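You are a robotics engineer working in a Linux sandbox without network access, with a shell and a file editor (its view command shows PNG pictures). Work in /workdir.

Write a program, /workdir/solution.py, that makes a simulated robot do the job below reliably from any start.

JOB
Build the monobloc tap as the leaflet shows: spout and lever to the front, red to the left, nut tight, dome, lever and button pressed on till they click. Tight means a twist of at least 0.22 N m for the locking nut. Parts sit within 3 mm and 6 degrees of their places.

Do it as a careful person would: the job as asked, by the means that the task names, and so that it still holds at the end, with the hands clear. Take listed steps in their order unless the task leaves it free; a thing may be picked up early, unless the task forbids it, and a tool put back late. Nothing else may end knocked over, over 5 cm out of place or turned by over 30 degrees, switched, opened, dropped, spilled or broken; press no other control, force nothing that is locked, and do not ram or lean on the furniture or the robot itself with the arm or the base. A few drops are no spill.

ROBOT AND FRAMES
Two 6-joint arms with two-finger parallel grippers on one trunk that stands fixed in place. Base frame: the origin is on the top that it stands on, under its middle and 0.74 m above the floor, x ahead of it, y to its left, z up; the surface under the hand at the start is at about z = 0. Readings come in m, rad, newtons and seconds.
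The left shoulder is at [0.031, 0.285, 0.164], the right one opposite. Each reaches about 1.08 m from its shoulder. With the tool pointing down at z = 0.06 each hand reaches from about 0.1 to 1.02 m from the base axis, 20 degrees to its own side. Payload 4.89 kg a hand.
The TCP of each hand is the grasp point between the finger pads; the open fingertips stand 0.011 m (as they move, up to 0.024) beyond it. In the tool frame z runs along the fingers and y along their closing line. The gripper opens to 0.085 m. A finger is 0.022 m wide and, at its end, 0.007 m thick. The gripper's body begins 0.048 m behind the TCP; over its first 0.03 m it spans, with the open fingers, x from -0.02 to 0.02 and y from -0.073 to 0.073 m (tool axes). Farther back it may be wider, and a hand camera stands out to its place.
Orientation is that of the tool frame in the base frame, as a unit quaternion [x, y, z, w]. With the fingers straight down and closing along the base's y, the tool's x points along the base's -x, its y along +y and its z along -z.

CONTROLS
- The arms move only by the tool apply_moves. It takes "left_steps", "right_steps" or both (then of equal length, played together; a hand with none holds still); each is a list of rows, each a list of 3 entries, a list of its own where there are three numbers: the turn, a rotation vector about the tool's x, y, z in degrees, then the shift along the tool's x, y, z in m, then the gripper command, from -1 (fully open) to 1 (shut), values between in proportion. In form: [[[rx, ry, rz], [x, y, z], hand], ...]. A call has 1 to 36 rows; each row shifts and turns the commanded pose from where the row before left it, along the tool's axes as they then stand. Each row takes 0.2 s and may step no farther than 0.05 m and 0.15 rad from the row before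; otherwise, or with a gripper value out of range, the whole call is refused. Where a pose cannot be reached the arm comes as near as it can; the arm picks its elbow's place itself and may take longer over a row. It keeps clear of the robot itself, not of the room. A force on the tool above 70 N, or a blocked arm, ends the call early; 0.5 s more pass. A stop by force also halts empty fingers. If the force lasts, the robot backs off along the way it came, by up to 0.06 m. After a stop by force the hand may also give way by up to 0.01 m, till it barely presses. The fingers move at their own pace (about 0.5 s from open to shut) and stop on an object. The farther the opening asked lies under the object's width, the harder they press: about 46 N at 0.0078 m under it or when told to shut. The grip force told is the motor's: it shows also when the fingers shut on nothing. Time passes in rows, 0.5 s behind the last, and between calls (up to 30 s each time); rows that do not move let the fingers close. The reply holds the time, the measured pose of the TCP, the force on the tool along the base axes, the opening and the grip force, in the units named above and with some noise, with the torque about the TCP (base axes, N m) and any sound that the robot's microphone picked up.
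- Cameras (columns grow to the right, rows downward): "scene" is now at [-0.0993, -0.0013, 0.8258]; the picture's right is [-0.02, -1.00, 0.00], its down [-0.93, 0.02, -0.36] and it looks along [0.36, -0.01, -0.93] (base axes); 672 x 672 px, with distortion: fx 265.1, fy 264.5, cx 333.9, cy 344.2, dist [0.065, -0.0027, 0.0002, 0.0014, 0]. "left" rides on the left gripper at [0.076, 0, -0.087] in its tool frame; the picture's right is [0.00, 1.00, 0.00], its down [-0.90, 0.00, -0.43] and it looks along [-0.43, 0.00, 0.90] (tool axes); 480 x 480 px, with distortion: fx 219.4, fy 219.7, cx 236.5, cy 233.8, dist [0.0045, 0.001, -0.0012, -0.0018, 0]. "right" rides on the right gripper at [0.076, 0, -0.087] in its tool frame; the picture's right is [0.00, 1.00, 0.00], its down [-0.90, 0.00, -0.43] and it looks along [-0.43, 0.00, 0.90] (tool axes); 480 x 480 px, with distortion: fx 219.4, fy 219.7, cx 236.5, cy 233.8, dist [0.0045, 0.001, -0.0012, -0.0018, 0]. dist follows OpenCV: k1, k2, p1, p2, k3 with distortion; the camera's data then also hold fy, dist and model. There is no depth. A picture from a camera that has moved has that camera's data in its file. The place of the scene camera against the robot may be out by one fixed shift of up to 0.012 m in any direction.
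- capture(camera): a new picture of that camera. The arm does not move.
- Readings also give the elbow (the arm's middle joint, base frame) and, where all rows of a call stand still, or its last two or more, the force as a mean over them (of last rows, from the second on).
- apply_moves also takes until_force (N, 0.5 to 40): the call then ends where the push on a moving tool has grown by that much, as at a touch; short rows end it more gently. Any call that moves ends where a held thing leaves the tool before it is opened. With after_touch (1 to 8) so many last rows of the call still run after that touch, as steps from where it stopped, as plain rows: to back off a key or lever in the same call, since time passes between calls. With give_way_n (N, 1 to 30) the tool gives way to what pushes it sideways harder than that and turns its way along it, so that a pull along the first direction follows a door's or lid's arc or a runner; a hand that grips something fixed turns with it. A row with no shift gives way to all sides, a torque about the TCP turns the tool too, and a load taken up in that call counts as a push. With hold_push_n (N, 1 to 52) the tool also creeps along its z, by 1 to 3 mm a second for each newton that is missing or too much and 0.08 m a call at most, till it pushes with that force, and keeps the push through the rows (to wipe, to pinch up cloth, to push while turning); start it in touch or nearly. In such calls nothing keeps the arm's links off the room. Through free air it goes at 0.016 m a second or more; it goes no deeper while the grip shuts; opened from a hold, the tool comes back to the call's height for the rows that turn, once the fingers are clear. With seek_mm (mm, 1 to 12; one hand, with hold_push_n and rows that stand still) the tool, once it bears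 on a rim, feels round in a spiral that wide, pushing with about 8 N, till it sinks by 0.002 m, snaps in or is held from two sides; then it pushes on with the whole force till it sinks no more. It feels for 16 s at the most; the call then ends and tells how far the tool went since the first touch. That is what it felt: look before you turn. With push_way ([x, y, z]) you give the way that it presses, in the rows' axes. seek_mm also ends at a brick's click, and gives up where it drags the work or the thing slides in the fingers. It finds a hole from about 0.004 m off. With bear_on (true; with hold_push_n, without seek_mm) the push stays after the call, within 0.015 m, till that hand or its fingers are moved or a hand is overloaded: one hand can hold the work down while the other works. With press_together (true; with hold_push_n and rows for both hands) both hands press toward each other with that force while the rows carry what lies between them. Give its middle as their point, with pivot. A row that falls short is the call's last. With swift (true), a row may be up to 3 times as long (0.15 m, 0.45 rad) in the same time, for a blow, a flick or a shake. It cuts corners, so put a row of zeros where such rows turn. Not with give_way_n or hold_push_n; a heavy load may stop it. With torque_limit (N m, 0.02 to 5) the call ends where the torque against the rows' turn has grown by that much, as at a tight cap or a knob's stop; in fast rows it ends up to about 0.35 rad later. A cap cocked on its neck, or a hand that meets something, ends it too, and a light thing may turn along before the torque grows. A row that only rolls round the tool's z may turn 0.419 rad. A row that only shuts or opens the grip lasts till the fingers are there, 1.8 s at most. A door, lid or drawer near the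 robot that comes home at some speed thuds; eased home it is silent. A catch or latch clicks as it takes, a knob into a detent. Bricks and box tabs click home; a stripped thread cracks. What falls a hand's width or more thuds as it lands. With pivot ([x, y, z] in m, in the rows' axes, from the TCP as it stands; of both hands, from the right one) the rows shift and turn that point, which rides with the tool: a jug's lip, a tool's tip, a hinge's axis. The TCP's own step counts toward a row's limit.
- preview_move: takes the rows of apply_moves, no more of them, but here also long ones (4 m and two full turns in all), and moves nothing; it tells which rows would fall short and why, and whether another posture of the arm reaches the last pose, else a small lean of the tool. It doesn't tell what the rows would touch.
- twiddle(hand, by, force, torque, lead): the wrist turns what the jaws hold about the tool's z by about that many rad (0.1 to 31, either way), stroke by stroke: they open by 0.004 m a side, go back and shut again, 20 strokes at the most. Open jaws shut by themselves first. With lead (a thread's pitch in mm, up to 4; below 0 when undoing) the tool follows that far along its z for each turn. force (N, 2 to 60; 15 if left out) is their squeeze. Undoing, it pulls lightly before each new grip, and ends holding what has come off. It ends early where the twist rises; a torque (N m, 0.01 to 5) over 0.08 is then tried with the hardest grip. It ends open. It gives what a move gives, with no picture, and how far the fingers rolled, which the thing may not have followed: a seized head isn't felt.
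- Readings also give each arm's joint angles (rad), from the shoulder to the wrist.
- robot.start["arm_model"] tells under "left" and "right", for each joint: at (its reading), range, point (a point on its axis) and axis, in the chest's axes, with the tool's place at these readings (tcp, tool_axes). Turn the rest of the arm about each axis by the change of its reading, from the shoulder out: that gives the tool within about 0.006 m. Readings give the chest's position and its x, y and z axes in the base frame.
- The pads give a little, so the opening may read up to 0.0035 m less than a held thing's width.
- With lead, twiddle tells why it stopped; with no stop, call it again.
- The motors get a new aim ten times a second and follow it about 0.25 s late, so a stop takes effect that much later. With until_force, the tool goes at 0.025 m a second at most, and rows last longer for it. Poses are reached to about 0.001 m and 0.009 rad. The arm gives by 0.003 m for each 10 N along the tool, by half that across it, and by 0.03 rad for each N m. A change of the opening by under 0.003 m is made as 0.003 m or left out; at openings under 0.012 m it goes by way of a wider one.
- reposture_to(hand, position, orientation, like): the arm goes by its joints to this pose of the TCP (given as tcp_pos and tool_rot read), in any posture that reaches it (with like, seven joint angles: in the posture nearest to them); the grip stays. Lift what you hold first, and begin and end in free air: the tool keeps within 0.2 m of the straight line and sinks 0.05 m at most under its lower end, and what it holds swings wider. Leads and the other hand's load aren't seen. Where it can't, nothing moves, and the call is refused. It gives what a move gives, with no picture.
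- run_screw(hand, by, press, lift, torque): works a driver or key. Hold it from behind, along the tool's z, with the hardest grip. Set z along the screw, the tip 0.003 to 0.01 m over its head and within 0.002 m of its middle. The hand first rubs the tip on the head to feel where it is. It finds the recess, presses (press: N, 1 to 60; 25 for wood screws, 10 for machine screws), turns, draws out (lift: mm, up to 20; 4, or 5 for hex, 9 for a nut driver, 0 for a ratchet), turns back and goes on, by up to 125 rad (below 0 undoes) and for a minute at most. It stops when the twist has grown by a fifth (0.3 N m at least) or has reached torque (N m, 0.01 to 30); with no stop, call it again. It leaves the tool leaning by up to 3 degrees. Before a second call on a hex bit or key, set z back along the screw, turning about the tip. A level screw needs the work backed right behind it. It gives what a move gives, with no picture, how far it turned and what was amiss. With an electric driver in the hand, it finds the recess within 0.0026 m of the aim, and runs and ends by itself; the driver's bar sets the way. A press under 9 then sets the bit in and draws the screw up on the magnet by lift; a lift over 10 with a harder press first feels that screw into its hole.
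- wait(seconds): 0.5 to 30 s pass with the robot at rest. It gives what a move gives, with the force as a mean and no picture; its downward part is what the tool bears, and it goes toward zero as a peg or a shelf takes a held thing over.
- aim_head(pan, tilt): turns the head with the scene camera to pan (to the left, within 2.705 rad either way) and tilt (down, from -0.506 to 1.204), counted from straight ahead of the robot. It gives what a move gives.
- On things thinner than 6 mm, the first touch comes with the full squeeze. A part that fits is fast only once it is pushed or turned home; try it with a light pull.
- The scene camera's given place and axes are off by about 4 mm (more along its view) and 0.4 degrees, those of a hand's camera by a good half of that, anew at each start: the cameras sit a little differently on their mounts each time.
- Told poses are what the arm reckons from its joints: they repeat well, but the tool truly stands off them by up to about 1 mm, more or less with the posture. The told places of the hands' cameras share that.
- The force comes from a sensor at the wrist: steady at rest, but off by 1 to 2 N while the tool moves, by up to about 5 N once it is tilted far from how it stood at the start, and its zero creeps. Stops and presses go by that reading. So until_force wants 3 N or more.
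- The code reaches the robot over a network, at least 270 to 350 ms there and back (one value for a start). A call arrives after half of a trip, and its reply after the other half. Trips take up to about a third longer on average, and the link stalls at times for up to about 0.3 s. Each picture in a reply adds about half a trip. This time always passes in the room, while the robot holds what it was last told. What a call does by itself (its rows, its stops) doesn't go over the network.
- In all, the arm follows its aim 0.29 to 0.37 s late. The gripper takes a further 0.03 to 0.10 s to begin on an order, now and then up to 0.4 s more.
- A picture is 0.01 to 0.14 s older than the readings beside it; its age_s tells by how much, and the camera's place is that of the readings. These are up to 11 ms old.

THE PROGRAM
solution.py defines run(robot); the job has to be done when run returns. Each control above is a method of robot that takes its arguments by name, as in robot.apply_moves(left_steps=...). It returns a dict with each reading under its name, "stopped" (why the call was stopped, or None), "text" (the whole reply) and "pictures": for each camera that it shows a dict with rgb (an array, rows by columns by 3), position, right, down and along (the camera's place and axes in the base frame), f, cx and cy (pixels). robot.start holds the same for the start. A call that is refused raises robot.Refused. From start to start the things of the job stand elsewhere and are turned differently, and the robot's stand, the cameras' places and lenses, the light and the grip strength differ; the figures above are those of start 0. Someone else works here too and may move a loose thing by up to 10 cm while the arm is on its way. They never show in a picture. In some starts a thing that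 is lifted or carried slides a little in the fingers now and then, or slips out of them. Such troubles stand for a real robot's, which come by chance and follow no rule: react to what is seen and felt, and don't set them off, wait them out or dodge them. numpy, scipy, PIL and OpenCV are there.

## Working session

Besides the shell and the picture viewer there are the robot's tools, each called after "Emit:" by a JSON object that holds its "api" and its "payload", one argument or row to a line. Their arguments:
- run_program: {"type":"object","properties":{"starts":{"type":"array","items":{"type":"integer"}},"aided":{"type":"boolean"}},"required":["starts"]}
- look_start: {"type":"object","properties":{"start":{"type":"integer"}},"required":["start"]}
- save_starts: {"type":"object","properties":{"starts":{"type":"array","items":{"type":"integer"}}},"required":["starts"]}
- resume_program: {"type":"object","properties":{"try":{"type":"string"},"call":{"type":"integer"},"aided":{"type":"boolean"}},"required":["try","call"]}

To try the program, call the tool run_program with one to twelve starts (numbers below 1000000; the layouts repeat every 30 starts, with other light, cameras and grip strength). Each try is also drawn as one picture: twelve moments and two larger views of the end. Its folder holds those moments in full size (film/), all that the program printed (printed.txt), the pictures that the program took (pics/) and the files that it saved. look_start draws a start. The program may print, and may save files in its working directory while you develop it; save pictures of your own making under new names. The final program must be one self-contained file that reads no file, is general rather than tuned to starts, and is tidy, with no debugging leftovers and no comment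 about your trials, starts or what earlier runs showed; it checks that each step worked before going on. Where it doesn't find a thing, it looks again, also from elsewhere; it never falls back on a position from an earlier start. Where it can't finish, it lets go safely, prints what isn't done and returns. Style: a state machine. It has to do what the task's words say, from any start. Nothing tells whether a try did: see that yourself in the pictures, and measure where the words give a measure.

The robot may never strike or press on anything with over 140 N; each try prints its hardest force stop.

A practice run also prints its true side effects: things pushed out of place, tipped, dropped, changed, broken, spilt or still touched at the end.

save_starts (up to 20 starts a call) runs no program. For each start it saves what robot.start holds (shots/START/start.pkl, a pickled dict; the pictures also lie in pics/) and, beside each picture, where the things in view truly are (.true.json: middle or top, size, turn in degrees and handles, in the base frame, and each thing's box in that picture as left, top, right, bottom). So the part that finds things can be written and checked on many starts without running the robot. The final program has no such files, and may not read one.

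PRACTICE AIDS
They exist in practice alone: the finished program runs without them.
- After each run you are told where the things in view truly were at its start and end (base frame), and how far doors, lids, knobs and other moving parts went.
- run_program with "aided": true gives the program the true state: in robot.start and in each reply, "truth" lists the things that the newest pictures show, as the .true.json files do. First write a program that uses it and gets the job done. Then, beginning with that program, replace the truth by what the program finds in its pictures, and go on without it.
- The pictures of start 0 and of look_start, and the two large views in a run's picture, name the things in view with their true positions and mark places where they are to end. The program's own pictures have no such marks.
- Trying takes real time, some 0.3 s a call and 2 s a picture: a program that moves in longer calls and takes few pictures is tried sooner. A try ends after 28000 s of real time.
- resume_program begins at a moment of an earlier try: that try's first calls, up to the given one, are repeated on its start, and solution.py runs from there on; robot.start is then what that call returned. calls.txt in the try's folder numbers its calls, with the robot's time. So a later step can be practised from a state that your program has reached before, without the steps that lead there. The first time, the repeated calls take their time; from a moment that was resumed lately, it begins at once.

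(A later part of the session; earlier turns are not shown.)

```bash
cd /workdir && cat src/60_job.py
```

```text
# ---------------------------------------------------------------- the job

SURVEY_SPOTS = ((0.47, 0.24), (0.26, 0.19))
BLOCK_LEEWAY = np.array([10 * MM, 10 * MM, 0, 0, 0, 5 * DEG])
MOUNT_LEEWAY = np.array([2 * MM] * 3 + [0.25 * DEG] * 3)
TROUBLES_A_PART = 8
STEPS_A_PART = 70
NUT_TORQUE = 0.32
NUT_PITCH_MM = 1.5
PUSHES = (25, 38, 52)


class Job:
    """A state machine: each state is a method that does one step and returns the state to go on with."""

    def __init__(self, robot):
        self.robot, self.bench = robot, Bench()
        left, right = self.hands = [Hand(robot, name, self.bench) for name in ('left', 'right')]
        left.other, right.other = right, left
        self.hand = left
        self.todo = list(PARTS)
        self.plan = self.placed = None
        self.last_seen = np.array([0.3, 0.0, 0.0])
        self.fallen = self.offered = False
        self.troubles = self.steps = 0
        self.survey_views, self.looks = [], []

    def run(self):
        state = self.survey
        while state and self.troubles < TROUBLES_A_PART and self.steps < STEPS_A_PART:
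            self.steps += 1
            for hand in self.hands:
                hand.wary = self.troubles > 0
            try:
                state = state()
            except (Trouble, self.robot.Refused) as trouble:
                print(f'{self.part.name if self.todo else "last check"}: {trouble}')
                self.troubles += 1
                if isinstance(trouble, Lost):
                    self.last_seen, self.fallen = self.hand.pose[:3, 3], True
                state = self.recover
        if state:
            self.give_up()

    # ---- helpers

    @property
    def part(self):
        return self.todo[0]

    @property
    def alikes(self):
        """The loose things that are of the same kind as the part at hand."""
        return [thing for thing in self.bench.loose if thing.shape is self.part.shape]

    @property
    def target(self):
        """Where the part at hand is believed to lie; None as long as it or its twin is missing."""
        if len(self.alikes) < sum(part.shape is self.part.shape for part in self.todo):
            return None
        on_tap = [thing for thing in self.alikes if self.bench.on_axis(thing, 0.02)]
        return min(on_tap or self.alikes, key=lambda thing: np.linalg.norm(thing.middle - self.last_seen))

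    @property
    def height(self):
        """The height of the held part's origin."""
        return (self.hand.pose @ self.hand.load.pose)[2, 3]

    @property
    def viewing_height(self):
        """The height of the tool from which the part is looked at on the tap."""
        return max(self.bench.tap_top, self.part.snug + min(self.part.shape.high[2], 0.07)) + 0.05

    def tool_at(self, height):
        """The tool pose that holds the part on the tap's axis at a height."""
        return moved(self.hand.tap, UP * height) @ turn(UP, self.plan.spin) @ inverse(self.hand.load.pose)

    def sits_on_tap(self, thing):
        """Whether the part at hand has gone down the tap as far as it does by itself."""
        return self.bench.on_axis(thing, 5 * MM) and tilt(thing.pose) < 8 * DEG and thing.pose[2, 3] < self.part.snug + 8 * MM

    def use(self, hand):
        """Makes a hand the working one, with the other out of its way."""
        if hand is not self.hand:
            self.hand.park()
            self.hand = hand
        return hand

    def scan(self, views):
        self.bench.scan(views, self.todo, self.part if self.fallen else None)

    def look_at(self, place, range_, unlike=None):
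        """A picture of a place by the hand that suits it best, or None."""
        for hand in sorted(self.hands, key=lambda hand: -hand.side * place[1] - 0.15 * (hand is self.hand)):
            pose = look_pose(hand, place, range_, unlike)
            if pose is not None:
                self.use(hand).opening = FULL_OPENING
                hand.go(pose)
                return hand.look()
        return None

    def confirm(self, place):
        """Looks at a place from two sides; True if the part is still known after that."""
        first = self.look_at(place, 0.25)
        second = first and self.look_at(place, 0.25, unit(place - first.eye))
        self.scan([view for view in (first, second) if view])
        self.bench.loose = [thing for thing in self.bench.loose if thing.merit > CONFIRMED or thing not in self.alikes]
        return self.target is not None

    def look_at_spout(self):
        """Looks which way the fitted spout points, and returns its yaw on the tap."""
        spout = self.bench.spout
        view = self.look_at(spout.middle + 0.04 * UP, 0.24)
        if view is None:
            raise Trouble("the spout can't be seen")
        seat = moved(self.hand.tap, UP * spout.pose[2, 3])
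        others = self.bench.besides(spout)
        seen = likeliest(SPOUT, seat @ turn(UP, np.arange(-100, 101, 2) * DEG), [view], others)
        seen = refit(seen, [view], others)
        self.note('spout', view, seen)
        if seen.merit < FOUND:
            raise Trouble("the spout doesn't show on the tap")
        yaw = heading(inverse(seat) @ seen.pose)
        spout.pose = seat @ turn(UP, yaw)
        return yaw

    def swivel(self, start, goal):
        """Takes the fitted spout by its pipe and turns it from one yaw to another."""
        spout, grasps = self.bench.spout, SWIVEL_HOLD.grasps()[0]
        yaws = np.linspace(start, goal, int(abs(goal - start) / (3 * DEG)) + 2)
        others, ways = self.bench.besides(spout), []
        for hand, grasp in itertools.product(self.hands, grasps):
            path = moved(hand.tap, UP * spout.pose[2, 3]) @ turn(UP, yaws) @ grasp
            posture = Posture(hand.side, path)
            clear = hand.bench_gaps(posture, SWIVEL_HOLD.opening, things=others)
            if hand.body_gaps(posture, SWIVEL_HOLD.opening).min() > 0 and clear.min() > 5 * MM and np.ptp(posture.roll) < np.pi:
                cost = taking_costs(hand, SWIVEL_HOLD, spout, path[:1], others)[0] - 0.5 * (hand is self.hand)
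                ways.append((cost, hand, path))
        cost, hand, path = min(ways, key=lambda way: way[0], default=(np.inf, None, None))
        if cost == np.inf:
            raise Trouble('no hand can swivel the spout')
        self.use(hand).opening = SWIVEL_HOLD.opening
        hand.go(moved(path[0], UP * 0.05))
        hand.settle(moved(path[0], UP * 0.05), MM)
        if hand.feel(-UP * 0.05, 7):
            raise Trouble('the fingers met something beside the spout')
        hand.grip((SWIVEL_HOLD.width - 4) * MM)
        hand.follow(hand.aim @ inverse(path[0]) @ path[1:], until_force=25)
        hand.grip(SWIVEL_HOLD.opening)
        spout.pose = spout.pose @ turn(UP, goal - start)
        hand.slide(UP * 0.08)

    def miss(self, thing, why):
        """Gives up a belief about where the part lies."""
        self.bench.loose.remove(thing)
        self.bench.ruled_out.append(thing)
        raise Lost(why)

    def let_go(self):
        self.hand.load = None
        self.hand.grip(self.plan.hold.opening)

    def lower(self, depth):
        """Lowers the held part till it touches, lets it go and lifts the hand."""
        self.hand.feel(-UP * depth, 4)
        self.last_seen = carry(self.hand.pose, self.hand.load.middle)
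        self.let_go()
        self.hand.slide(UP * LOOK_HEIGHT)

    def turn_nut(self, by, runs, **options):
        """Takes the nut by its flats and turns it in some runs, till it is tight or off; True if it came tight."""
        hand, part, hold = self.hand, self.part, self.part.holds[0]
        grasps = moved(hand.tap, UP * part.snug) @ turn(UP, heading(inverse(hand.tap) @ self.placed.pose)) @ hold.grasps()[0]
        pose = grasps[np.linalg.norm(rotation_between(hand.pose, grasps), axis=1).argmin()]
        hand.opening = hold.opening
        hand.settle(moved(pose, UP * 0.03), 2 * MM)
        if hand.feel(-UP * 0.03, 7):
            raise Lost('the fingers met something on the way down')
        hand.settle(pose)
        for _ in range(runs):
            hand.read(self.robot.twiddle(hand=hand.name, by=by, force=25, lead=np.copysign(NUT_PITCH_MM, by), **options))
            self.note('twiddled', hand.stop)
            tight = 'torque asked' in hand.stop
            if tight or (by < 0 and hand.stop):
                break
        hand.aim = hand.pose
        hand.grip(hold.opening)
        hand.slide(UP * 0.035)
        return tight

    def inspect_load(self):
        """Looks how the part sits in the fingers; True if it has slid."""
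        hand = self.hand
        view, tool = hand.look(), hand.pose
        held = Thing(hand.load.shape, tool @ hand.load.pose)

        def change(thing):
            return thing.middle - held.middle, np.linalg.norm(rotation_between(held.pose, thing.pose))

        def worth(thing):
            offset, angle = change(thing)
            return thing.merit - 2 * np.linalg.norm(offset) - 0.08 * angle

        near = fit(held, [view], IN_FINGERS, reach=3, axes=tool[:3, :3])
        pads = tool @ shift(z=tip_reach(hand.width) - self.plan.hold.depth * MM)
        seen = max([replace(near, merit=score(near, [view])), *search_in_hand(held, view, pads)], key=worth)
        offset, angle = change(seen)
        across = np.linalg.norm(np.cross(offset, unit(held.middle - view.eye)))
        turned = angle > 3.5 * DEG and angle * held.shape.radius > 1.2 * MM
        slid = seen.merit > FOUND and (turned or across > 1.6 * MM or np.linalg.norm(offset) > 4 * MM)
        self.note('inspect', view, held, seen, slid)
        if slid:
            hand.load = Thing(held.shape, inverse(tool) @ seen.pose)
        return slid

    def note(self, *a):
        pass

    # ---- states: getting to know the bench

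    def survey(self):
        """Looks over the bench with both hands and finds the things that stand on it."""
        for hand in self.hands:
            hand.park()
        self.survey_views = []
        for hand in self.hands:
            self.use(hand)
            for x, y in SURVEY_SPOTS:
                hand.go(moved(HAND_DOWN, [x + 0.015 * self.troubles, hand.side * (y - 0.04 * self.troubles), 0.31]))
                self.survey_views.append((hand, hand.look()))
        if not self.bench.find_fixtures([view for _, view in self.survey_views]):
            raise Trouble("the tap's body doesn't show")
        return self.calibrate

    def calibrate(self):
        """Views the tap's body from three sides with each hand, to fix its place and the camera's seat on that hand."""
        for hand in self.hands[::-1]:
            self.use(hand)
            block, views = self.bench.fixtures[0], []
            for yaw in hand.easy_yaw + np.array([-80, 80, 0]) * hand.side * DEG:
                hand.go(moved(turn(UP, yaw) @ HAND_DOWN, block.pose[:3, 3] + 0.2 * UP))
                views.append(hand.look())
            for reach in (8, 4, 2):
                block = fit(block, views, BLOCK_LEEWAY, reach=reach, mount_leeway=MOUNT_LEEWAY)
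            self.note('calibrated', block, edge_score(block, views))
            if edge_score(block, views) < 0.45:
                raise Trouble("the tap's body isn't seen clearly")
            hand.mount, hand.tap = inverse(views[0].told) @ views[0].pose, block.pose
            self.bench.fixtures[0] = block
        for hand, view in self.survey_views:
            view.pose = view.told @ hand.mount
        views = [view for _, view in self.survey_views]
        self.scan(views)
        self.bench.orient_rest(views)
        self.troubles = 0
        return self.approach

    def locate(self):
        """Looks for the part, beginning where it was last seen, and makes sure of it from two sides."""
        spots = np.column_stack(combinations((0.14, 0.32, 0.5), (-0.48, -0.24, 0, 0.24, 0.48), [0.0]))
        spots, self.looks = sorted(spots, key=lambda spot: np.linalg.norm(spot - self.last_seen)), []
        self.fallen = self.fallen or self.troubles > 0
        for spot in (self.last_seen * [1, 1, 0], *spots):
            view = self.look_at(spot, 0.32 + 0.01 * self.troubles)
            if view:
                self.scan([view])
            places = sorted((thing.middle for thing in self.alikes), key=lambda place: np.linalg.norm(place - spot))
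            if self.target and all(map(self.confirm, places)):
                self.fallen = False
                return self.adopt if self.sits_on_tap(self.target) else self.approach
        self.bench.ruled_out = []
        raise Trouble("it doesn't show anywhere")

    # ---- states: handling a part

    def approach(self):
        """Brings a hand over the part and looks whether it still lies there; looks that keep differing are pooled."""
        if not self.target:
            return self.locate
        self.last_seen = self.target.middle
        if self.bench.spout and self.last_seen[2] < 0.1 and room_beside(self.target, self.bench.spout) < 0.03:
            return self.uncover
        plan = self.plan = choose_plan(self.hands, self.part, self.target)
        if plan is None:
            self.bench.loose.remove(self.target)
            raise Trouble('no hand can take it where it lies')
        pick = self.target.pose @ plan.grasp
        self.use(plan.hand).opening = plan.hold.opening
        self.hand.go(moved(pick, UP * LOOK_HEIGHT))
        self.looks.append(self.hand.look())
        self.scan(self.looks[-2:] if len(self.looks) > 3 else self.looks[-1:])
        if not self.target:
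            return self.locate
        now = self.target.pose @ plan.grasp
        if distance(pick, now) > 0.006 or np.linalg.norm(rotation_between(pick, now)) > 12 * DEG:
            return self.approach
        if taking_costs(self.hand, plan.hold, self.target, now[None], self.bench.besides(self.target))[0] == np.inf:
            return self.approach
        return self.take

    def uncover(self):
        """Swivels the fitted spout away from over the part."""
        start = self.look_at_spout()
        seat = self.bench.spout.pose @ turn(UP, -start)

        def worth(yaw):
            spout = Thing(SPOUT, seat @ turn(UP, yaw))
            return (10 * min(room_beside(self.target, spout), 0.07) - 0.01 * abs(yaw)
                    + sum(min(room_beside(thing, spout), 0.04) for thing in self.bench.loose))

        self.swivel(start, max(np.arange(-75, 76, 15) * DEG, key=worth))
        return self.approach

    def take(self):
        """Comes down round the part, looks once more, grips it and lifts it."""
        hand, plan, before = self.hand, self.plan, self.target
        others, self.looks = self.bench.besides(before), []
        hand.settle(moved(before.pose @ plan.grasp, UP * LOOK_HEIGHT), 2 * MM)
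        if hand.feel(-UP * (LOOK_HEIGHT - MM), 7):
            self.miss(before, 'the fingers met something on the way down')
        view = hand.look()
        thing = refit(before, [view], others, reach=6)
        self.note('take', before, thing, view)
        if share_in_view(before, view, others) < 0.2:
            thing = before
        elif edge_score(thing, [view], others) < 0.25:
            self.miss(before, "it doesn't show between the fingers")
        pick = thing.pose @ plan.grasp
        hand.settle(pick)
        if not hand.close_on(plan.hold):
            self.miss(before, "the fingers didn't close on it")
        off_centre = (inverse(hand.pose) @ pick)[:3, 3] * [1, 0, 1]
        hand.load = Thing(thing.shape, moved(inverse(plan.grasp), off_centre))
        self.bench.loose.remove(before)
        self.offered = False
        hand.slide(UP * (0.02 + self.bench.on_axis(thing, 0.02) * max(self.bench.tap_top - self.height, 0)), 0.01)
        return self.set_down if plan.spin is None else self.bring

    def set_down(self):
        """Sets the part down on a free spot, as upright as the hand can, to take it anew from there."""
        hand, part, hold = self.hand, self.part, self.plan.hold
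        for _ in range(3):
            for rest in (*part.set_down_tilts, AS_IT_IS):
                if rest == AS_IT_IS and not self.offered and taking_over(hand, part, hold, inverse(hand.load.pose)):
                    return self.hand_over
                pose = set_down_pose(hand, part, hold, inverse(hand.load.pose), rest, hand.pose[:3, 3] * [1, 1, 0])
                if pose is not None and hand.route(moved(pose, UP * 0.02)) is not None:
                    break
            else:
                raise Trouble('there is no free spot for it')
            hand.go(moved(pose, UP * 0.02))
            if not self.inspect_load():
                break
        self.lower(0.022)
        self.fallen = rest > 0 or self.troubles > 0
        self.scan([hand.look()])
        return self.locate if self.fallen else self.approach

    def hand_over(self):
        """Holds out a part that is upside down, for the other hand to take it from its top."""
        giver, taker = self.hand, self.hand.other
        self.offered = True
        giver.go(giver.ready)
        for _ in range(3):
            grasp = inverse(giver.load.pose)
            plan = taking_over(giver, self.part, self.plan.hold, grasp)
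            meeting = plan and meeting_pose(giver, grasp, plan)
            if meeting is None:
                raise Trouble("the hands can't meet")
            if giver.route(meeting @ grasp) is None:
                giver.go(giver.ready)
            giver.go(meeting @ grasp)
            if not self.inspect_load():
                break
        pick = giver.pose @ giver.load.pose @ plan.grasp
        taker.opening = plan.hold.opening
        try:
            with taker.minding(giver):
                taker.go(taker.ready)
                taker.go(pick @ shift(z=-STANDOFF))
            taker.settle(pick @ shift(z=-STANDOFF))
            if taker.feel(STANDOFF * pick[:3, 2], 6):
                raise Trouble('the hands met each other')
            taker.settle(pick)
            if not taker.close_on(plan.hold):
                raise Trouble("the other hand didn't close on it")
            self.let_go()
            self.hand, self.plan, taker.load = taker, plan, Thing(self.part.shape, inverse(plan.grasp))
        finally:
            self.hand.other.withdraw()
            self.hand.go(self.hand.ready)
        return self.set_down

    def bring(self):
        """Carries the part over the tap and lines it up with the axis, as it now sits in the fingers."""
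        hand, hover = self.hand, self.bench.tap_top + 0.02
        for _ in range(3):
            if np.pi - tilt(self.tool_at(hover)) > 15 * DEG:
                return self.set_down
            hand.go(self.tool_at(hover))
            if not self.inspect_load():
                break
        hand.settle(self.tool_at(hover))
        hand.sounds = ''
        return self.insert

    def insert(self):
        """Lowers the part onto the tap, feeling for the way where it meets a rim, and lets it go."""
        hand, part = self.hand, self.part
        touched = hand.feel(UP * (part.snug - (0 if part.slides_on else 5 * MM) - self.height), 5)
        self.note('felt', touched, self.height)
        if touched and self.height > part.snug + 2 * MM:
            hand.follow([hand.aim] * 3, hold_push_n=8, seek_mm=5, push_way=(-hand.pose[2, :3]).tolist())
            self.note('sought', self.height)
        if self.height > part.snug + (0.03 if part.slides_on else 7 * MM):
            hand.slide(UP * (self.bench.tap_top + 0.02 - self.height))
            self.troubles += 1
            return self.bring if self.troubles % 3 else self.set_down
        self.placed = Thing(part.shape, hand.pose @ hand.load.pose)
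        self.let_go()
        hand.slide(UP * (self.viewing_height - hand.pose[2, 3]))
        return self.examine

    def adopt(self):
        """Brings a hand over a part that has dropped onto the tap by itself."""
        self.placed = self.target
        self.bench.loose.remove(self.placed)
        self.hand.go(moved(self.hand.tap, UP * self.viewing_height) @ turn(UP, self.hand.easy_yaw) @ HAND_DOWN)
        self.hand.sounds = ''
        return self.examine

    def examine(self):
        """Looks whether the part has gone down the tap and faces the right way."""
        hand, part = self.hand, self.part
        hand.grip(FULL_OPENING)
        views, solid = [hand.look()], self.bench.fixtures + self.bench.built
        upright = hand.tap @ turn(UP, heading(inverse(hand.tap) @ self.placed.pose))
        heights = np.arange(part.seat, self.bench.tap_top + 2 * MM, 1.5 * MM)
        seen = likeliest(part.shape, moved(upright, np.outer(heights, UP)), views, solid)
        seen = turned_best(refit(seen, views, solid), views, solid)
        seen = self.placed = right_side_up(seen, views, solid) if self.troubles and not part.slides_on else seen
        self.note('examine', views[0], seen, seen.pose[2, 3])
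        if seen.merit < SHOWN:
            raise Lost("it doesn't show on the tap")
        askew = part.keyed and part.shape is not SPOUT and abs(heading(inverse(hand.tap) @ seen.pose)) > 3.5 * DEG
        if askew or not self.sits_on_tap(seen):
            return self.take_off
        return self.screw if part.screws else self.press if part.crown else self.next_part

    def take_off(self):
        """Counts a part that sits wrongly on the tap as loose again."""
        print(f'{self.part.name}: it sits wrongly and is taken off again')
        self.troubles += 1
        self.bench.loose.append(self.placed)
        self.last_seen = self.placed.middle
        return self.approach

    def screw(self):
        """Turns the nut down till it is tight."""
        return self.press if self.turn_nut(24, runs=3, torque=NUT_TORQUE) else self.unscrew

    def unscrew(self):
        """Turns a nut that hasn't run home back off its thread."""
        self.turn_nut(-24, runs=2)
        return self.take_off

    def press(self):
        """Feels with the fingertips how deep the part sits, and presses it home if it is one that clicks."""
        hand, part = self.hand, self.part
        upright = hand.tap @ turn(UP, heading(inverse(hand.tap) @ hand.pose @ HAND_DOWN)) @ HAND_DOWN
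        reach = part.crown + tip_reach(part.press_opening)
        hand.grip(part.press_opening)
        hand.settle(moved(upright, UP * (part.snug + 0.012 + reach)))
        touched = hand.feel(UP * (part.seat + reach - 5 * MM - hand.pose[2, 3]), 5)
        proud = hand.pose[2, 3] - reach - part.seat
        self.note('touched', touched, proud)
        for push in PUSHES:
            if part.clicks and touched and proud < 5 * MM and not hand.heard_click:
                hand.follow([hand.aim] * 8, hold_push_n=push)
                self.note('pressed', push, hand.pose[2, 3] - reach - part.seat, hand.sounds)
        hand.slide(UP * 0.04)
        if not touched:
            raise Lost("it isn't on the tap")
        home = hand.heard_click if part.clicks else proud < 2 * MM
        return self.next_part if home else self.unscrew if part.screws else self.take_off

    def next_part(self):
        seat = moved(self.hand.tap, UP * self.part.seat)
        self.bench.built.append(Thing(self.part.shape, seat @ turn(UP, heading(inverse(seat) @ self.placed.pose))))
        self.todo.pop(0)
        self.troubles = self.steps = 0
        self.fallen, self.bench.ruled_out = False, []
        return self.approach if self.todo else self.align

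    def align(self):
        """Turns the spout to the front, unless it points there."""
        yaw = self.look_at_spout()
        if abs(yaw) < 1.5 * DEG:
            return self.finish
        self.swivel(yaw, 0)
        self.troubles += 1
        return self.align

    # ---- states: ending and getting out of trouble

    def recover(self):
        """Gets the hand clear after a trouble and takes the step up again."""
        hand = self.hand
        if not all(hand.tap is not None for hand in self.hands):
            return self.survey
        hand.slide(UP * max(0.24 - hand.pose[2, 3], 0.001))
        return self.set_down if hand.load else self.locate if self.todo else self.align

    def finish(self):
        self.hand.park()
        print('The tap is built.')

    def give_up(self):
        """Sets down what is held, gets the hand clear and tells what is left."""
        with contextlib.suppress(Trouble, self.robot.Refused):
            if self.recover() == self.set_down:
                self.set_down()
        with contextlib.suppress(Trouble, self.robot.Refused):
            if self.hand.load:
                self.lower(self.hand.pose[2, 3])
            self.hand.park()
        print('Not done: ' + (', '.join(part.name for part in self.todo) or 'turning the spout to the front'))


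def run(robot):
    Job(robot).run()
```

```bash
cd /workdir && grep -n -i "stop\|87" runs/034_start138/calls.txt | head; cat runs/034_start138/printed.txt; cat dev/spy.py; cat src/55_plan.py; cat sm.py
```

```text
32:32 87.5 s apply_moves
87:87 239.1 s apply_moves
150:150 387.3 s apply_moves
187:187 465.9 s capture
287:287 815.1 s apply_moves
312:312 871.3 s apply_moves
313:313 872.7 s apply_moves
314:314 874.9 s preview_move
315:315 875.3 s preview_move
316:316 875.7 s preview_move
lower bearing ring: the right arm was stopped: stopped in row 10 (right hand): the force on the tool passed its limit at 87 N (the readings are from after the stop); the commanded pose is now the measured one
upper bearing ring: it slipped out of the fingers
locking nut: it slipped out of the fingers
dome: it slipped out of the fingers
The tap is built.
import builtins as _b, time as _t, pickle as _pk, traceback as _tb
_SH={'chrome base ring':BASE_RING,'bearing ring':BEARING_RING,'swivel spout':SPOUT,'tap cartridge':CARTRIDGE,'locking nut':NUT,'chrome dome':DOME,'tap lever':LEVER,'red and blue button':BUTTON,'spout rest':REST,'mixer tap carton':CARTON,'leaflet':LEAFLET,'block':BLOCK}
_NM={v:k for k,v in _SH.items()}
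_CAP=750
_log=open('log.txt','w'); _ev=[]; _st={'n':0,'pic':0,'t':0,'truth':[]}
def _w(*a): _b.print(*a,file=_log,flush=True)
def print(*a): _b.print('[%d]'%_st['n'],*a); _w('PRINT',*a)
def _f(x):
    if isinstance(x,Thing): return '%s(%s y%.1f t%.1f m%.2f%s)'%(_NM[x.shape].split()[-1] if x.shape is not BASE_RING else 'base',' '.join('%.1f'%v for v in x.middle/MM),heading(x.pose)/DEG,tilt(x.pose)/DEG,x.merit,'' if x.level else ' L')
    if isinstance(x,View): return 'pic%d'%x.n
    if isinstance(x,(float,np.floating)): return '%.4f'%x
    if isinstance(x,np.ndarray) and x.ndim==1: return '['+' '.join('%.4f'%v for v in x)+']'
    if isinstance(x,(list,tuple)): return '['+' '.join(map(_f,x))+']'
    return str(x)
def _p(x):
    if isinstance(x,Thing): return ('thing',_NM[x.shape],x.pose,x.level,x.merit)
    if isinstance(x,View): return ('view',x.n,x.pose,x.op)
    if isinstance(x,(list,tuple)): return [_p(y) for y in x]
    return x
def _truth(shape): return ' '.join('TRUE(%s y%.0f t%.0f)'%(' '.join('%.0f'%(v/MM) for v in t['centre']),wrap(t['yaw']+90,360),t.get('tilt',0)) for t in _st['truth'] if _SH.get(t['name']) is shape)
class _Spy:
    def __init__(s,r): s.r=r; s.start=r.start; s.Refused=r.Refused
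    def __getattr__(s,k):
        def call(**kw):
            _st['n']+=1
            if _st['n']>_CAP: raise SystemError('call cap')
            try: o=getattr(s.r,k)(**kw)
            except s.Refused as e: _w('  #%d %s REFUSED %s'%(_st['n'],k,e)); raise
            if k=='capture':
                _st['pic']+=1
                if 'truth' in o: _st['truth']=o['truth']
            elif k!='preview_move':
                h=kw.get('hand') or ('left' if 'left_steps' in kw else 'right'); rows=kw.get(h+'_steps',[])
                _w('  #%d t%.0f %s %s%d %s -> %s F%s T%s w%.1f %s %s'%(_st['n'],o['time_s'],'' if k=='apply_moves' else k,h[0],len(rows),{a:b for a,b in kw.items() if 'steps' not in a and a not in('hand','push_way')} or '',
                   ' '.join('%.1f'%(v/MM) for v in o[h+'_tcp_pos']),np.round(o[h+'_force'],1).tolist(),np.round(o[h+'_wrist_torque'],2).tolist(),o[h+'_gripper_width']/MM,o.get('heard') or '',(o.get('stopped') or '')[:90]))
            return o
        return call
def _note(self,label,*a):
    _w(label.upper(),*map(_f,a),_truth(self.part.shape) if self.todo else '')
    _ev.append((label,self.part.name if self.todo else '',_st['pic'],_p(a),_p(list(self.bench)),self.hand.pose,self.hand.mount,_st['truth']))
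    _pk.dump(_ev,open('events.pkl','wb'))
Job.note=_note
_look=Hand.look
def _lk(self):
    v=_look(self); v.n=_st['pic']; v.op=self.width; return v
Hand.look=_lk
_scan=Job.scan
def _sc(self,views):
    t=_t.process_time(); _scan(self,views); self.note('scan',views,self.bench.loose,round(_t.process_time()-t,1))
Job.scan=_sc
def _wrap(name):
    f=getattr(Job,name)
    def g(self):
        _w('== %s %s #%d cpu%.0f'%(name,self.part.name if self.todo else '',_st['n'],_t.process_time())); return f(self)
    setattr(Job,name,g)
for _n in 'survey calibrate locate approach take set_down bring insert screw examine press recover finish give_up align uncover adopt take_off hand_over unscrew'.split():
    if hasattr(Job,_n): _wrap(_n)
def run(robot):
    try: Job(_Spy(robot)).run()
    except Exception: _w(_tb.format_exc()); raise
# ---------------------------------------------------------------- choosing a grasp

LOOK_HEIGHT = 0.11


@dataclass
class Plan:
    """How to take a part: grasp is the tool's pose in its frame, and spin its yaw on the tap.

    Without a spin the part can't go to the tap from this grasp, and is first set down where it can.
    """
    hand: Hand
    hold: Hold
    grasp: np.ndarray
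    spin: float = None


def room_beside(thing, spout):
    """How far a thing lies from under the spout's pipe."""
    pipe_line = carry(spout.pose, np.outer(np.linspace(0.04, 0.17, 27), -X))
    return cKDTree(thing.skin[:, :2]).query(pipe_line[:, :2])[0].min() - 0.01


def cramp(body_gaps):
    """The cost of coming near the robot itself."""
    return ramp(body_gaps, 0.03, 0) + 2 * ramp(body_gaps, 0, -DOUBT)


def taking_costs(hand, hold, thing, picks, others):
    """How awkward it is to come down to some tool poses round a thing; infinite where it can't be done."""
    floor = thing.skin[:, 2].min()
    way = Posture(hand.side, np.concatenate([moved(picks, UP * height) for height in (0, 0.02, 0.05, LOOK_HEIGHT)]))
    end = Posture(hand.side, picks)
    body, room, own = (gaps.reshape(4, -1).min(axis=0) for gaps in (
        hand.body_gaps(way, hold.opening), hand.bench_gaps(way, hold.opening, things=others, floor=floor),
        hand.bench_gaps(way, hold.opening, things=[thing], floor=floor)))
    closing = hand.bench_gaps(end, (hold.width + 7) * MM, things=[thing], floor=floor)
    possible = (body > -DOUBT) & (room > 3 * MM) & (own > 3 * MM) & (closing > MM)
    eyes = way.place(CAMERA[None, :3, 3])[:, 0]
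    blind = np.any([other.hides(thing.middle, eyes) for other in others], axis=0).reshape(4, -1).mean(axis=0)
    costs = (2 * ramp(room, 0.015, 0) + cramp(body) + 0.1 * np.abs(end.roll) + blind
             + np.linalg.norm(picks[:, :3, 3] - SHOULDER * [1, hand.side, 1], axis=1))
    return np.where(possible & (hold.tip_height(picks) > floor + 0.3 * MM), costs, np.inf)


def fitting_plans(hand, part, thing, others):
    """(cost, plan) for the grasps that can take a part straight to the tap."""
    hold = part.holds[0]
    grasps = hold.grasps()[0]
    yaws = heading(grasps @ HAND_DOWN)
    spins = 0 * yaws if part.keyed else hand.easy_yaw - yaws
    picks = thing.pose @ grasps
    costs = taking_costs(hand, hold, thing, picks, others) + np.where(picks[:, 2, 2] < -0.6, 0, np.inf)
    beside = [other for other in others if other.shape is not BLOCK and other not in hand.bench.built]
    for height in (part.snug, 0.21):
        posture = Posture(hand.side, moved(hand.tap, UP * height) @ turn(UP, spins) @ grasps)
        free = (hand.body_gaps(posture, hold.opening) > 0) & (hand.bench_gaps(posture, hold.opening, things=beside) > 0.008)
        costs = np.where(free, costs, np.inf)
    axis_behind_fingers = inverse(grasps)[:, 0, 3] < -0.02
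    costs = costs + 0.3 * np.abs(wrap(yaws + spins - hand.easy_yaw)) + 4 * axis_behind_fingers
    return [(cost, Plan(hand, hold, grasp, spin)) for cost, grasp, spin in zip(costs, grasps, spins) if cost < np.inf]


def righted(part, hold, grasps, rest):
    """Tool poses that stand a held part over the origin, tipped by rest at the most, and how far it has to drop there."""
    up = part.stances[-1].pose[2, :3] @ grasps[:, :3, :3]
    if rest == ON_ITS_SIDE:
        up, rest = grasps[:, 1, :3] * -np.copysign(1, grasps[:, 1, 2:3]), 12 * DEG
    angles = np.maximum(np.arccos(np.clip(-up[:, 2], -1, 1)) - rest, 0)
    tools = HAND_DOWN @ frame(Rotation.from_rotvec(unit(np.cross(UP, up) + 1e-6 * Y) * angles[:, None]).as_matrix())
    held = tools @ inverse(grasps)
    bottom = (held[:, 2, :3] @ part.shape.spots.T).min(axis=1) + held[:, 2, 3]
    lowest = np.minimum(bottom, hold.tip_height(tools) - MM)
    middle = held[:, :2, :3] @ part.shape.middle + held[:, :2, 3]
    return moved(tools, -np.column_stack([middle, lowest])), bottom - lowest


def set_down_pose(hand, part, hold, grasp, rest, near, without=None):
    """A tool pose that sets a held part down on a free spot near a place, where it can well be taken anew; or None."""
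    others = hand.bench.besides(without)
    spots = np.column_stack(combinations(np.arange(0.16, 0.53, 0.03), np.arange(-0.45, 0.46, 0.03), [0.0]))
    room = cKDTree(np.vstack([other.skin for other in others]) * [1, 1, 0]).query(spots)[0] - min(part.shape.radius, 0.05)
    handy = np.hypot(spots[:, 0] - SHOULDER[0], SHOULDER[1] - np.abs(spots[:, 1])) > 0.31
    costs = np.linalg.norm(spots - near, axis=1) + 0.5 * ramp(room, 0.09 if rest else 0.06, 0.02)
    spots = spots[np.argsort(np.where(handy & (room > 0.02), costs, np.inf))[:50:2]]
    spot, yaw = combinations(range(len(spots)), np.arange(-180, 180, 30) * DEG)
    poses = moved(turn(UP, yaw) @ righted(part, hold, grasp[None], rest)[0], spots[spot])
    load, free = Thing(part.shape, inverse(grasp)), True
    for height in (0, 0.05):
        posture = Posture(hand.side, moved(poses, UP * height))
        free = free & (hand.body_gaps(posture, hold.opening) > 0.005) & (
            hand.bench_gaps(posture, hold.opening, load, others) > 0.008)
    costs = 0.1 * spot + 0.3 * np.abs(posture.roll - Posture(hand.side, hand.aim).roll)
    poses, takers = poses[free][np.argsort(costs[free])], (hand, hand.other)
    stays_tipped = rest > part.rests[-1]
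    for pose in poses[:60:6] if stays_tipped else poses[:30]:
        stood = Thing(part.shape, pose @ load.pose)
        if stays_tipped:
            if any(moving_plans(taker, part, stood, part.rests[-1]) for taker in takers):
                return pose
        elif rest or any(cost < 4 for taker in takers for cost, _ in fitting_plans(taker, part, stood, others)):
            return pose
    return next(iter(poses), None) if stays_tipped else None


def moving_plans(hand, part, thing, rest):
    """(cost, plan) for the grasps from which a part can be set down elsewhere, tipped by rest at the most."""
    plans, floor = [], thing.skin[:, 2].min()
    for rank, hold in enumerate(part.holds):
        grasps, costs = hold.grasps(range(-180, 180, 5), (0, -4, 4, -7.5, 7.5), (hold.depth, hold.depth / 2 + 1, 3))
        picks = thing.pose @ grasps
        keep = (picks[:, 2, 2] < -0.4) & (hold.tip_height(picks) > floor + 0.3 * MM) & (Posture(hand.side, picks).slack > 0)
        if keep.any():
            grasps, costs, picks = grasps[keep], costs[keep], picks[keep]
            places, drops = righted(part, hold, grasps, rest)
            clear = hand.bench_gaps(Posture(hand.side, moved(places, [0.5, 0, 0])), hold.opening, things=[]) > 0.008
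            costs = costs + 0.3 * rank + 1.5 * ((np.pi - tilt(picks)) ** 2 + (np.pi - tilt(places)) ** 2) + 200 * drops
            usable = np.flatnonzero(clear & (drops < 5 * MM))
            body = hand.body_gaps(Posture(hand.side, picks[usable]), hold.opening) if len(usable) else np.zeros(0)
            best = usable[body > -DOUBT][np.argsort((costs[usable] + cramp(body))[body > -DOUBT])[:400]]
            if len(best):
                costs = costs[best] + taking_costs(hand, hold, thing, picks[best], hand.bench.besides(thing))
                plans += [(cost, Plan(hand, hold, grasp)) for cost, grasp in zip(costs, grasps[best]) if cost < np.inf]
    return plans


def taking_over(hand, part, hold, grasp):
    """The plan by which the other hand takes a part from above while this one holds it; or None."""
    busy, busy_radii = hand_balls(hold.width * MM)
    busy, skin, plans = np.stack([carry(grasp, busy)] * 2, axis=1)[None], cKDTree(part.shape.skin), []
    for free in part.holds:
        grasps, costs = free.grasps(depths=np.linspace(free.depth, 1.5, 4))
        for opening, back in ((free.width * MM, 0), ((free.width + 7) * MM, 0), (free.opening, 0.02)):
            points, radii = hand_balls(opening)
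            centres = Posture(hand.side, grasps).place(points - back * UP)
            gaps = capsule_gaps(centres, radii, busy, busy_radii).min(axis=1)
            clear = opening == free.width * MM or (skin.query(centres)[0] - radii).min(axis=1) > MM
            costs = np.where(clear & (gaps > 3 * MM), costs + 0.2 * ramp(gaps, 0.015, 0), np.inf)
        plans.append((costs.min(), Plan(hand.other, free, grasps[costs.argmin()])))
    cost, plan = min(plans, key=lambda entry: entry[0])
    return plan if cost < np.inf else None


def meeting_pose(giver, grasp, plan):
    """The pose in which a hand holds out a part for the other one to take it by a plan; or None."""
    ahead, swing, pitch, roll = combinations((0.29, 0.36), *(np.array(angles) * DEG for angles in (
        (-40, -25, -10, 10, 25, 40), (65, 90, 115), range(0, 360, 30))))
    poses = moved(turn(UP, swing) @ turn(X, giver.side * pitch) @ turn(UP, roll), np.outer(ahead, X) + MEETING_HEIGHT * UP)
    ends = [(hand, poses @ tool @ shift(z=-back))
            for hand, tool in ((giver, grasp), (plan.hand, plan.grasp)) for back in (0, STANDOFF)]

    def spare(hand, tools):
        posture = Posture(hand.side, tools)
        return np.minimum(hand.body_gaps(posture, FULL_OPENING), hand.bench_gaps(posture, FULL_OPENING) - 0.02)

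    costs = 0
    for hand, tools in ends:
        joints = Posture(hand.side, tools).joints
        costs = costs + ramp(spare(hand, tools), 0.06, 0) + 0.2 * np.abs(joints[:, 5]) + np.cos(joints[:, 4]) ** 4
    return next((poses[best] for best in np.argsort(costs)[:40] if all(
        spare(hand, glide(hand.side, hand.ready, tools[best], 0.02)).min() > 0 for hand, tools in ends)), None)


def choose_plan(hands, part, thing):
    """The best way to take a part: to fit it, else to stand it up, else to hand it over, else to move it; or None."""
    def first_possible(plans, leads_on=lambda plan: True, tries=12):
        for _, plan in sorted(plans, key=lambda entry: entry[0])[:tries]:
            pick, plan.hand.opening = thing.pose @ plan.grasp, plan.hold.opening
            path = plan.hand.route(moved(pick, UP * LOOK_HEIGHT)) if leads_on(plan) else None
            if path is not None and plan.hand.allowed(np.concatenate([path, [pick]])):
                return plan
        return None

    def moving(rest):
        return [entry for hand in hands for entry in moving_plans(hand, part, thing, rest)]

    best = first_possible([entry for hand in hands for entry in fitting_plans(hand, part, thing, hand.bench.besides(thing))])
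    rests = part.set_down_tilts
    gains = tilt(thing.pose) - rests
    for rest in rests[(gains < 125 * DEG) & ((gains > 25 * DEG) | (rests == 0))]:
        best = best or first_possible(moving(rest), lambda plan: set_down_pose(
            plan.hand, part, plan.hold, plan.grasp, rest, thing.middle, thing) is not None)
    plans = [] if best else moving(AS_IT_IS)
    best = best or first_possible(plans, lambda plan: taking_over(plan.hand, part, plan.hold, plan.grasp), 60)
    return best or first_possible(plans)


def look_pose(hand, place, range_, unlike=None):
    """A tool pose from which the hand's camera sees a place from above, by a ray unlike a given one; or None."""
    yaw, pitch, off_centre = combinations(*(np.array(angles) * DEG for angles in (
        range(-150, 181, 30), (0, 12, 25, -12), (0, 12, 25))))
    tools = turn(UP, yaw) @ turn(Y, pitch) @ HAND_DOWN
    rays = (tools @ turn(Y, off_centre - 25 * DEG))[:, :3, 2]
    tools = moved(tools, place - range_ * rays - tools[:, :3, :3] @ CAMERA[:3, 3])
    posture = Posture(hand.side, tools)
    eyes = (tools @ CAMERA)[:, :3, 3]
    free = ((hand.body_gaps(posture, FULL_OPENING) > 0) & (hand.bench_gaps(posture, FULL_OPENING) > 0.025)
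            & (tools[:, 2, 3] > 0.13) & (rays[:, 2] < -0.8))
    hidden = np.any([thing.hides(place + MM * UP, eyes) for thing in hand.bench.fixtures], axis=0)
    costs = 0.3 * np.abs(posture.roll - Posture(hand.side, hand.aim).roll) + np.abs(pitch) + off_centre / 2 + 3 * hidden
    if unlike is not None:
        costs = costs + 20 * np.maximum(rays @ unlike - 0.8, 0)
    return next((tool for tool in tools[free][np.argsort(costs[free])][:10] if hand.route(tool) is not None), None)


import sys,re
# sm.py run from to: states, takes, sets, prints only
f,a,b=sys.argv[1],int(sys.argv[2]),int(sys.argv[3]); n=0; st=cur=""
for l in open('runs/%s/log.txt'%f):
    m=re.search(r'#(\d+)',l[:60])
    if m: n=int(m.group(1))
    if n>b: break
    if n<a: continue
    if l.startswith('=='): st=l.split()[1]; cur=' '.join(l.split('#')[0].split()[2:]); continue
    if l.startswith('SCAN'):
        key={'ring':'base' if cur.startswith('base') else 'ring'}.get(cur.split()[-1] if cur else '',cur.split()[-1] if cur else '')
        if st=='approach' and '-a' not in sys.argv: continue
        print('#%d %s'%(n,st),re.match(r'SCAN (\[.*?\])',l).group(1),*re.findall(key+r'\(.*?\)',l),*re.findall(r'TRUE\(.*?\)',l))
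    elif l.startswith('TAKE'): print('#%d TAKE'%n,*re.findall(r'\w+\(.*?\)',l)[1:])
    elif l.startswith('INSPECT'):
        T=re.findall(r'\w+\(.*?\)',l); print('#%d %s'%(n,st),l.split()[1],T[0],*([T[1],'SLID'] if ' True' in l else []),*T[2:])
    elif re.match('PRINT|DROP|EXAM|Trace',l) or 'thud' in l or 'blocked' in l: print('#%d'%n,l.strip()[:170])
```

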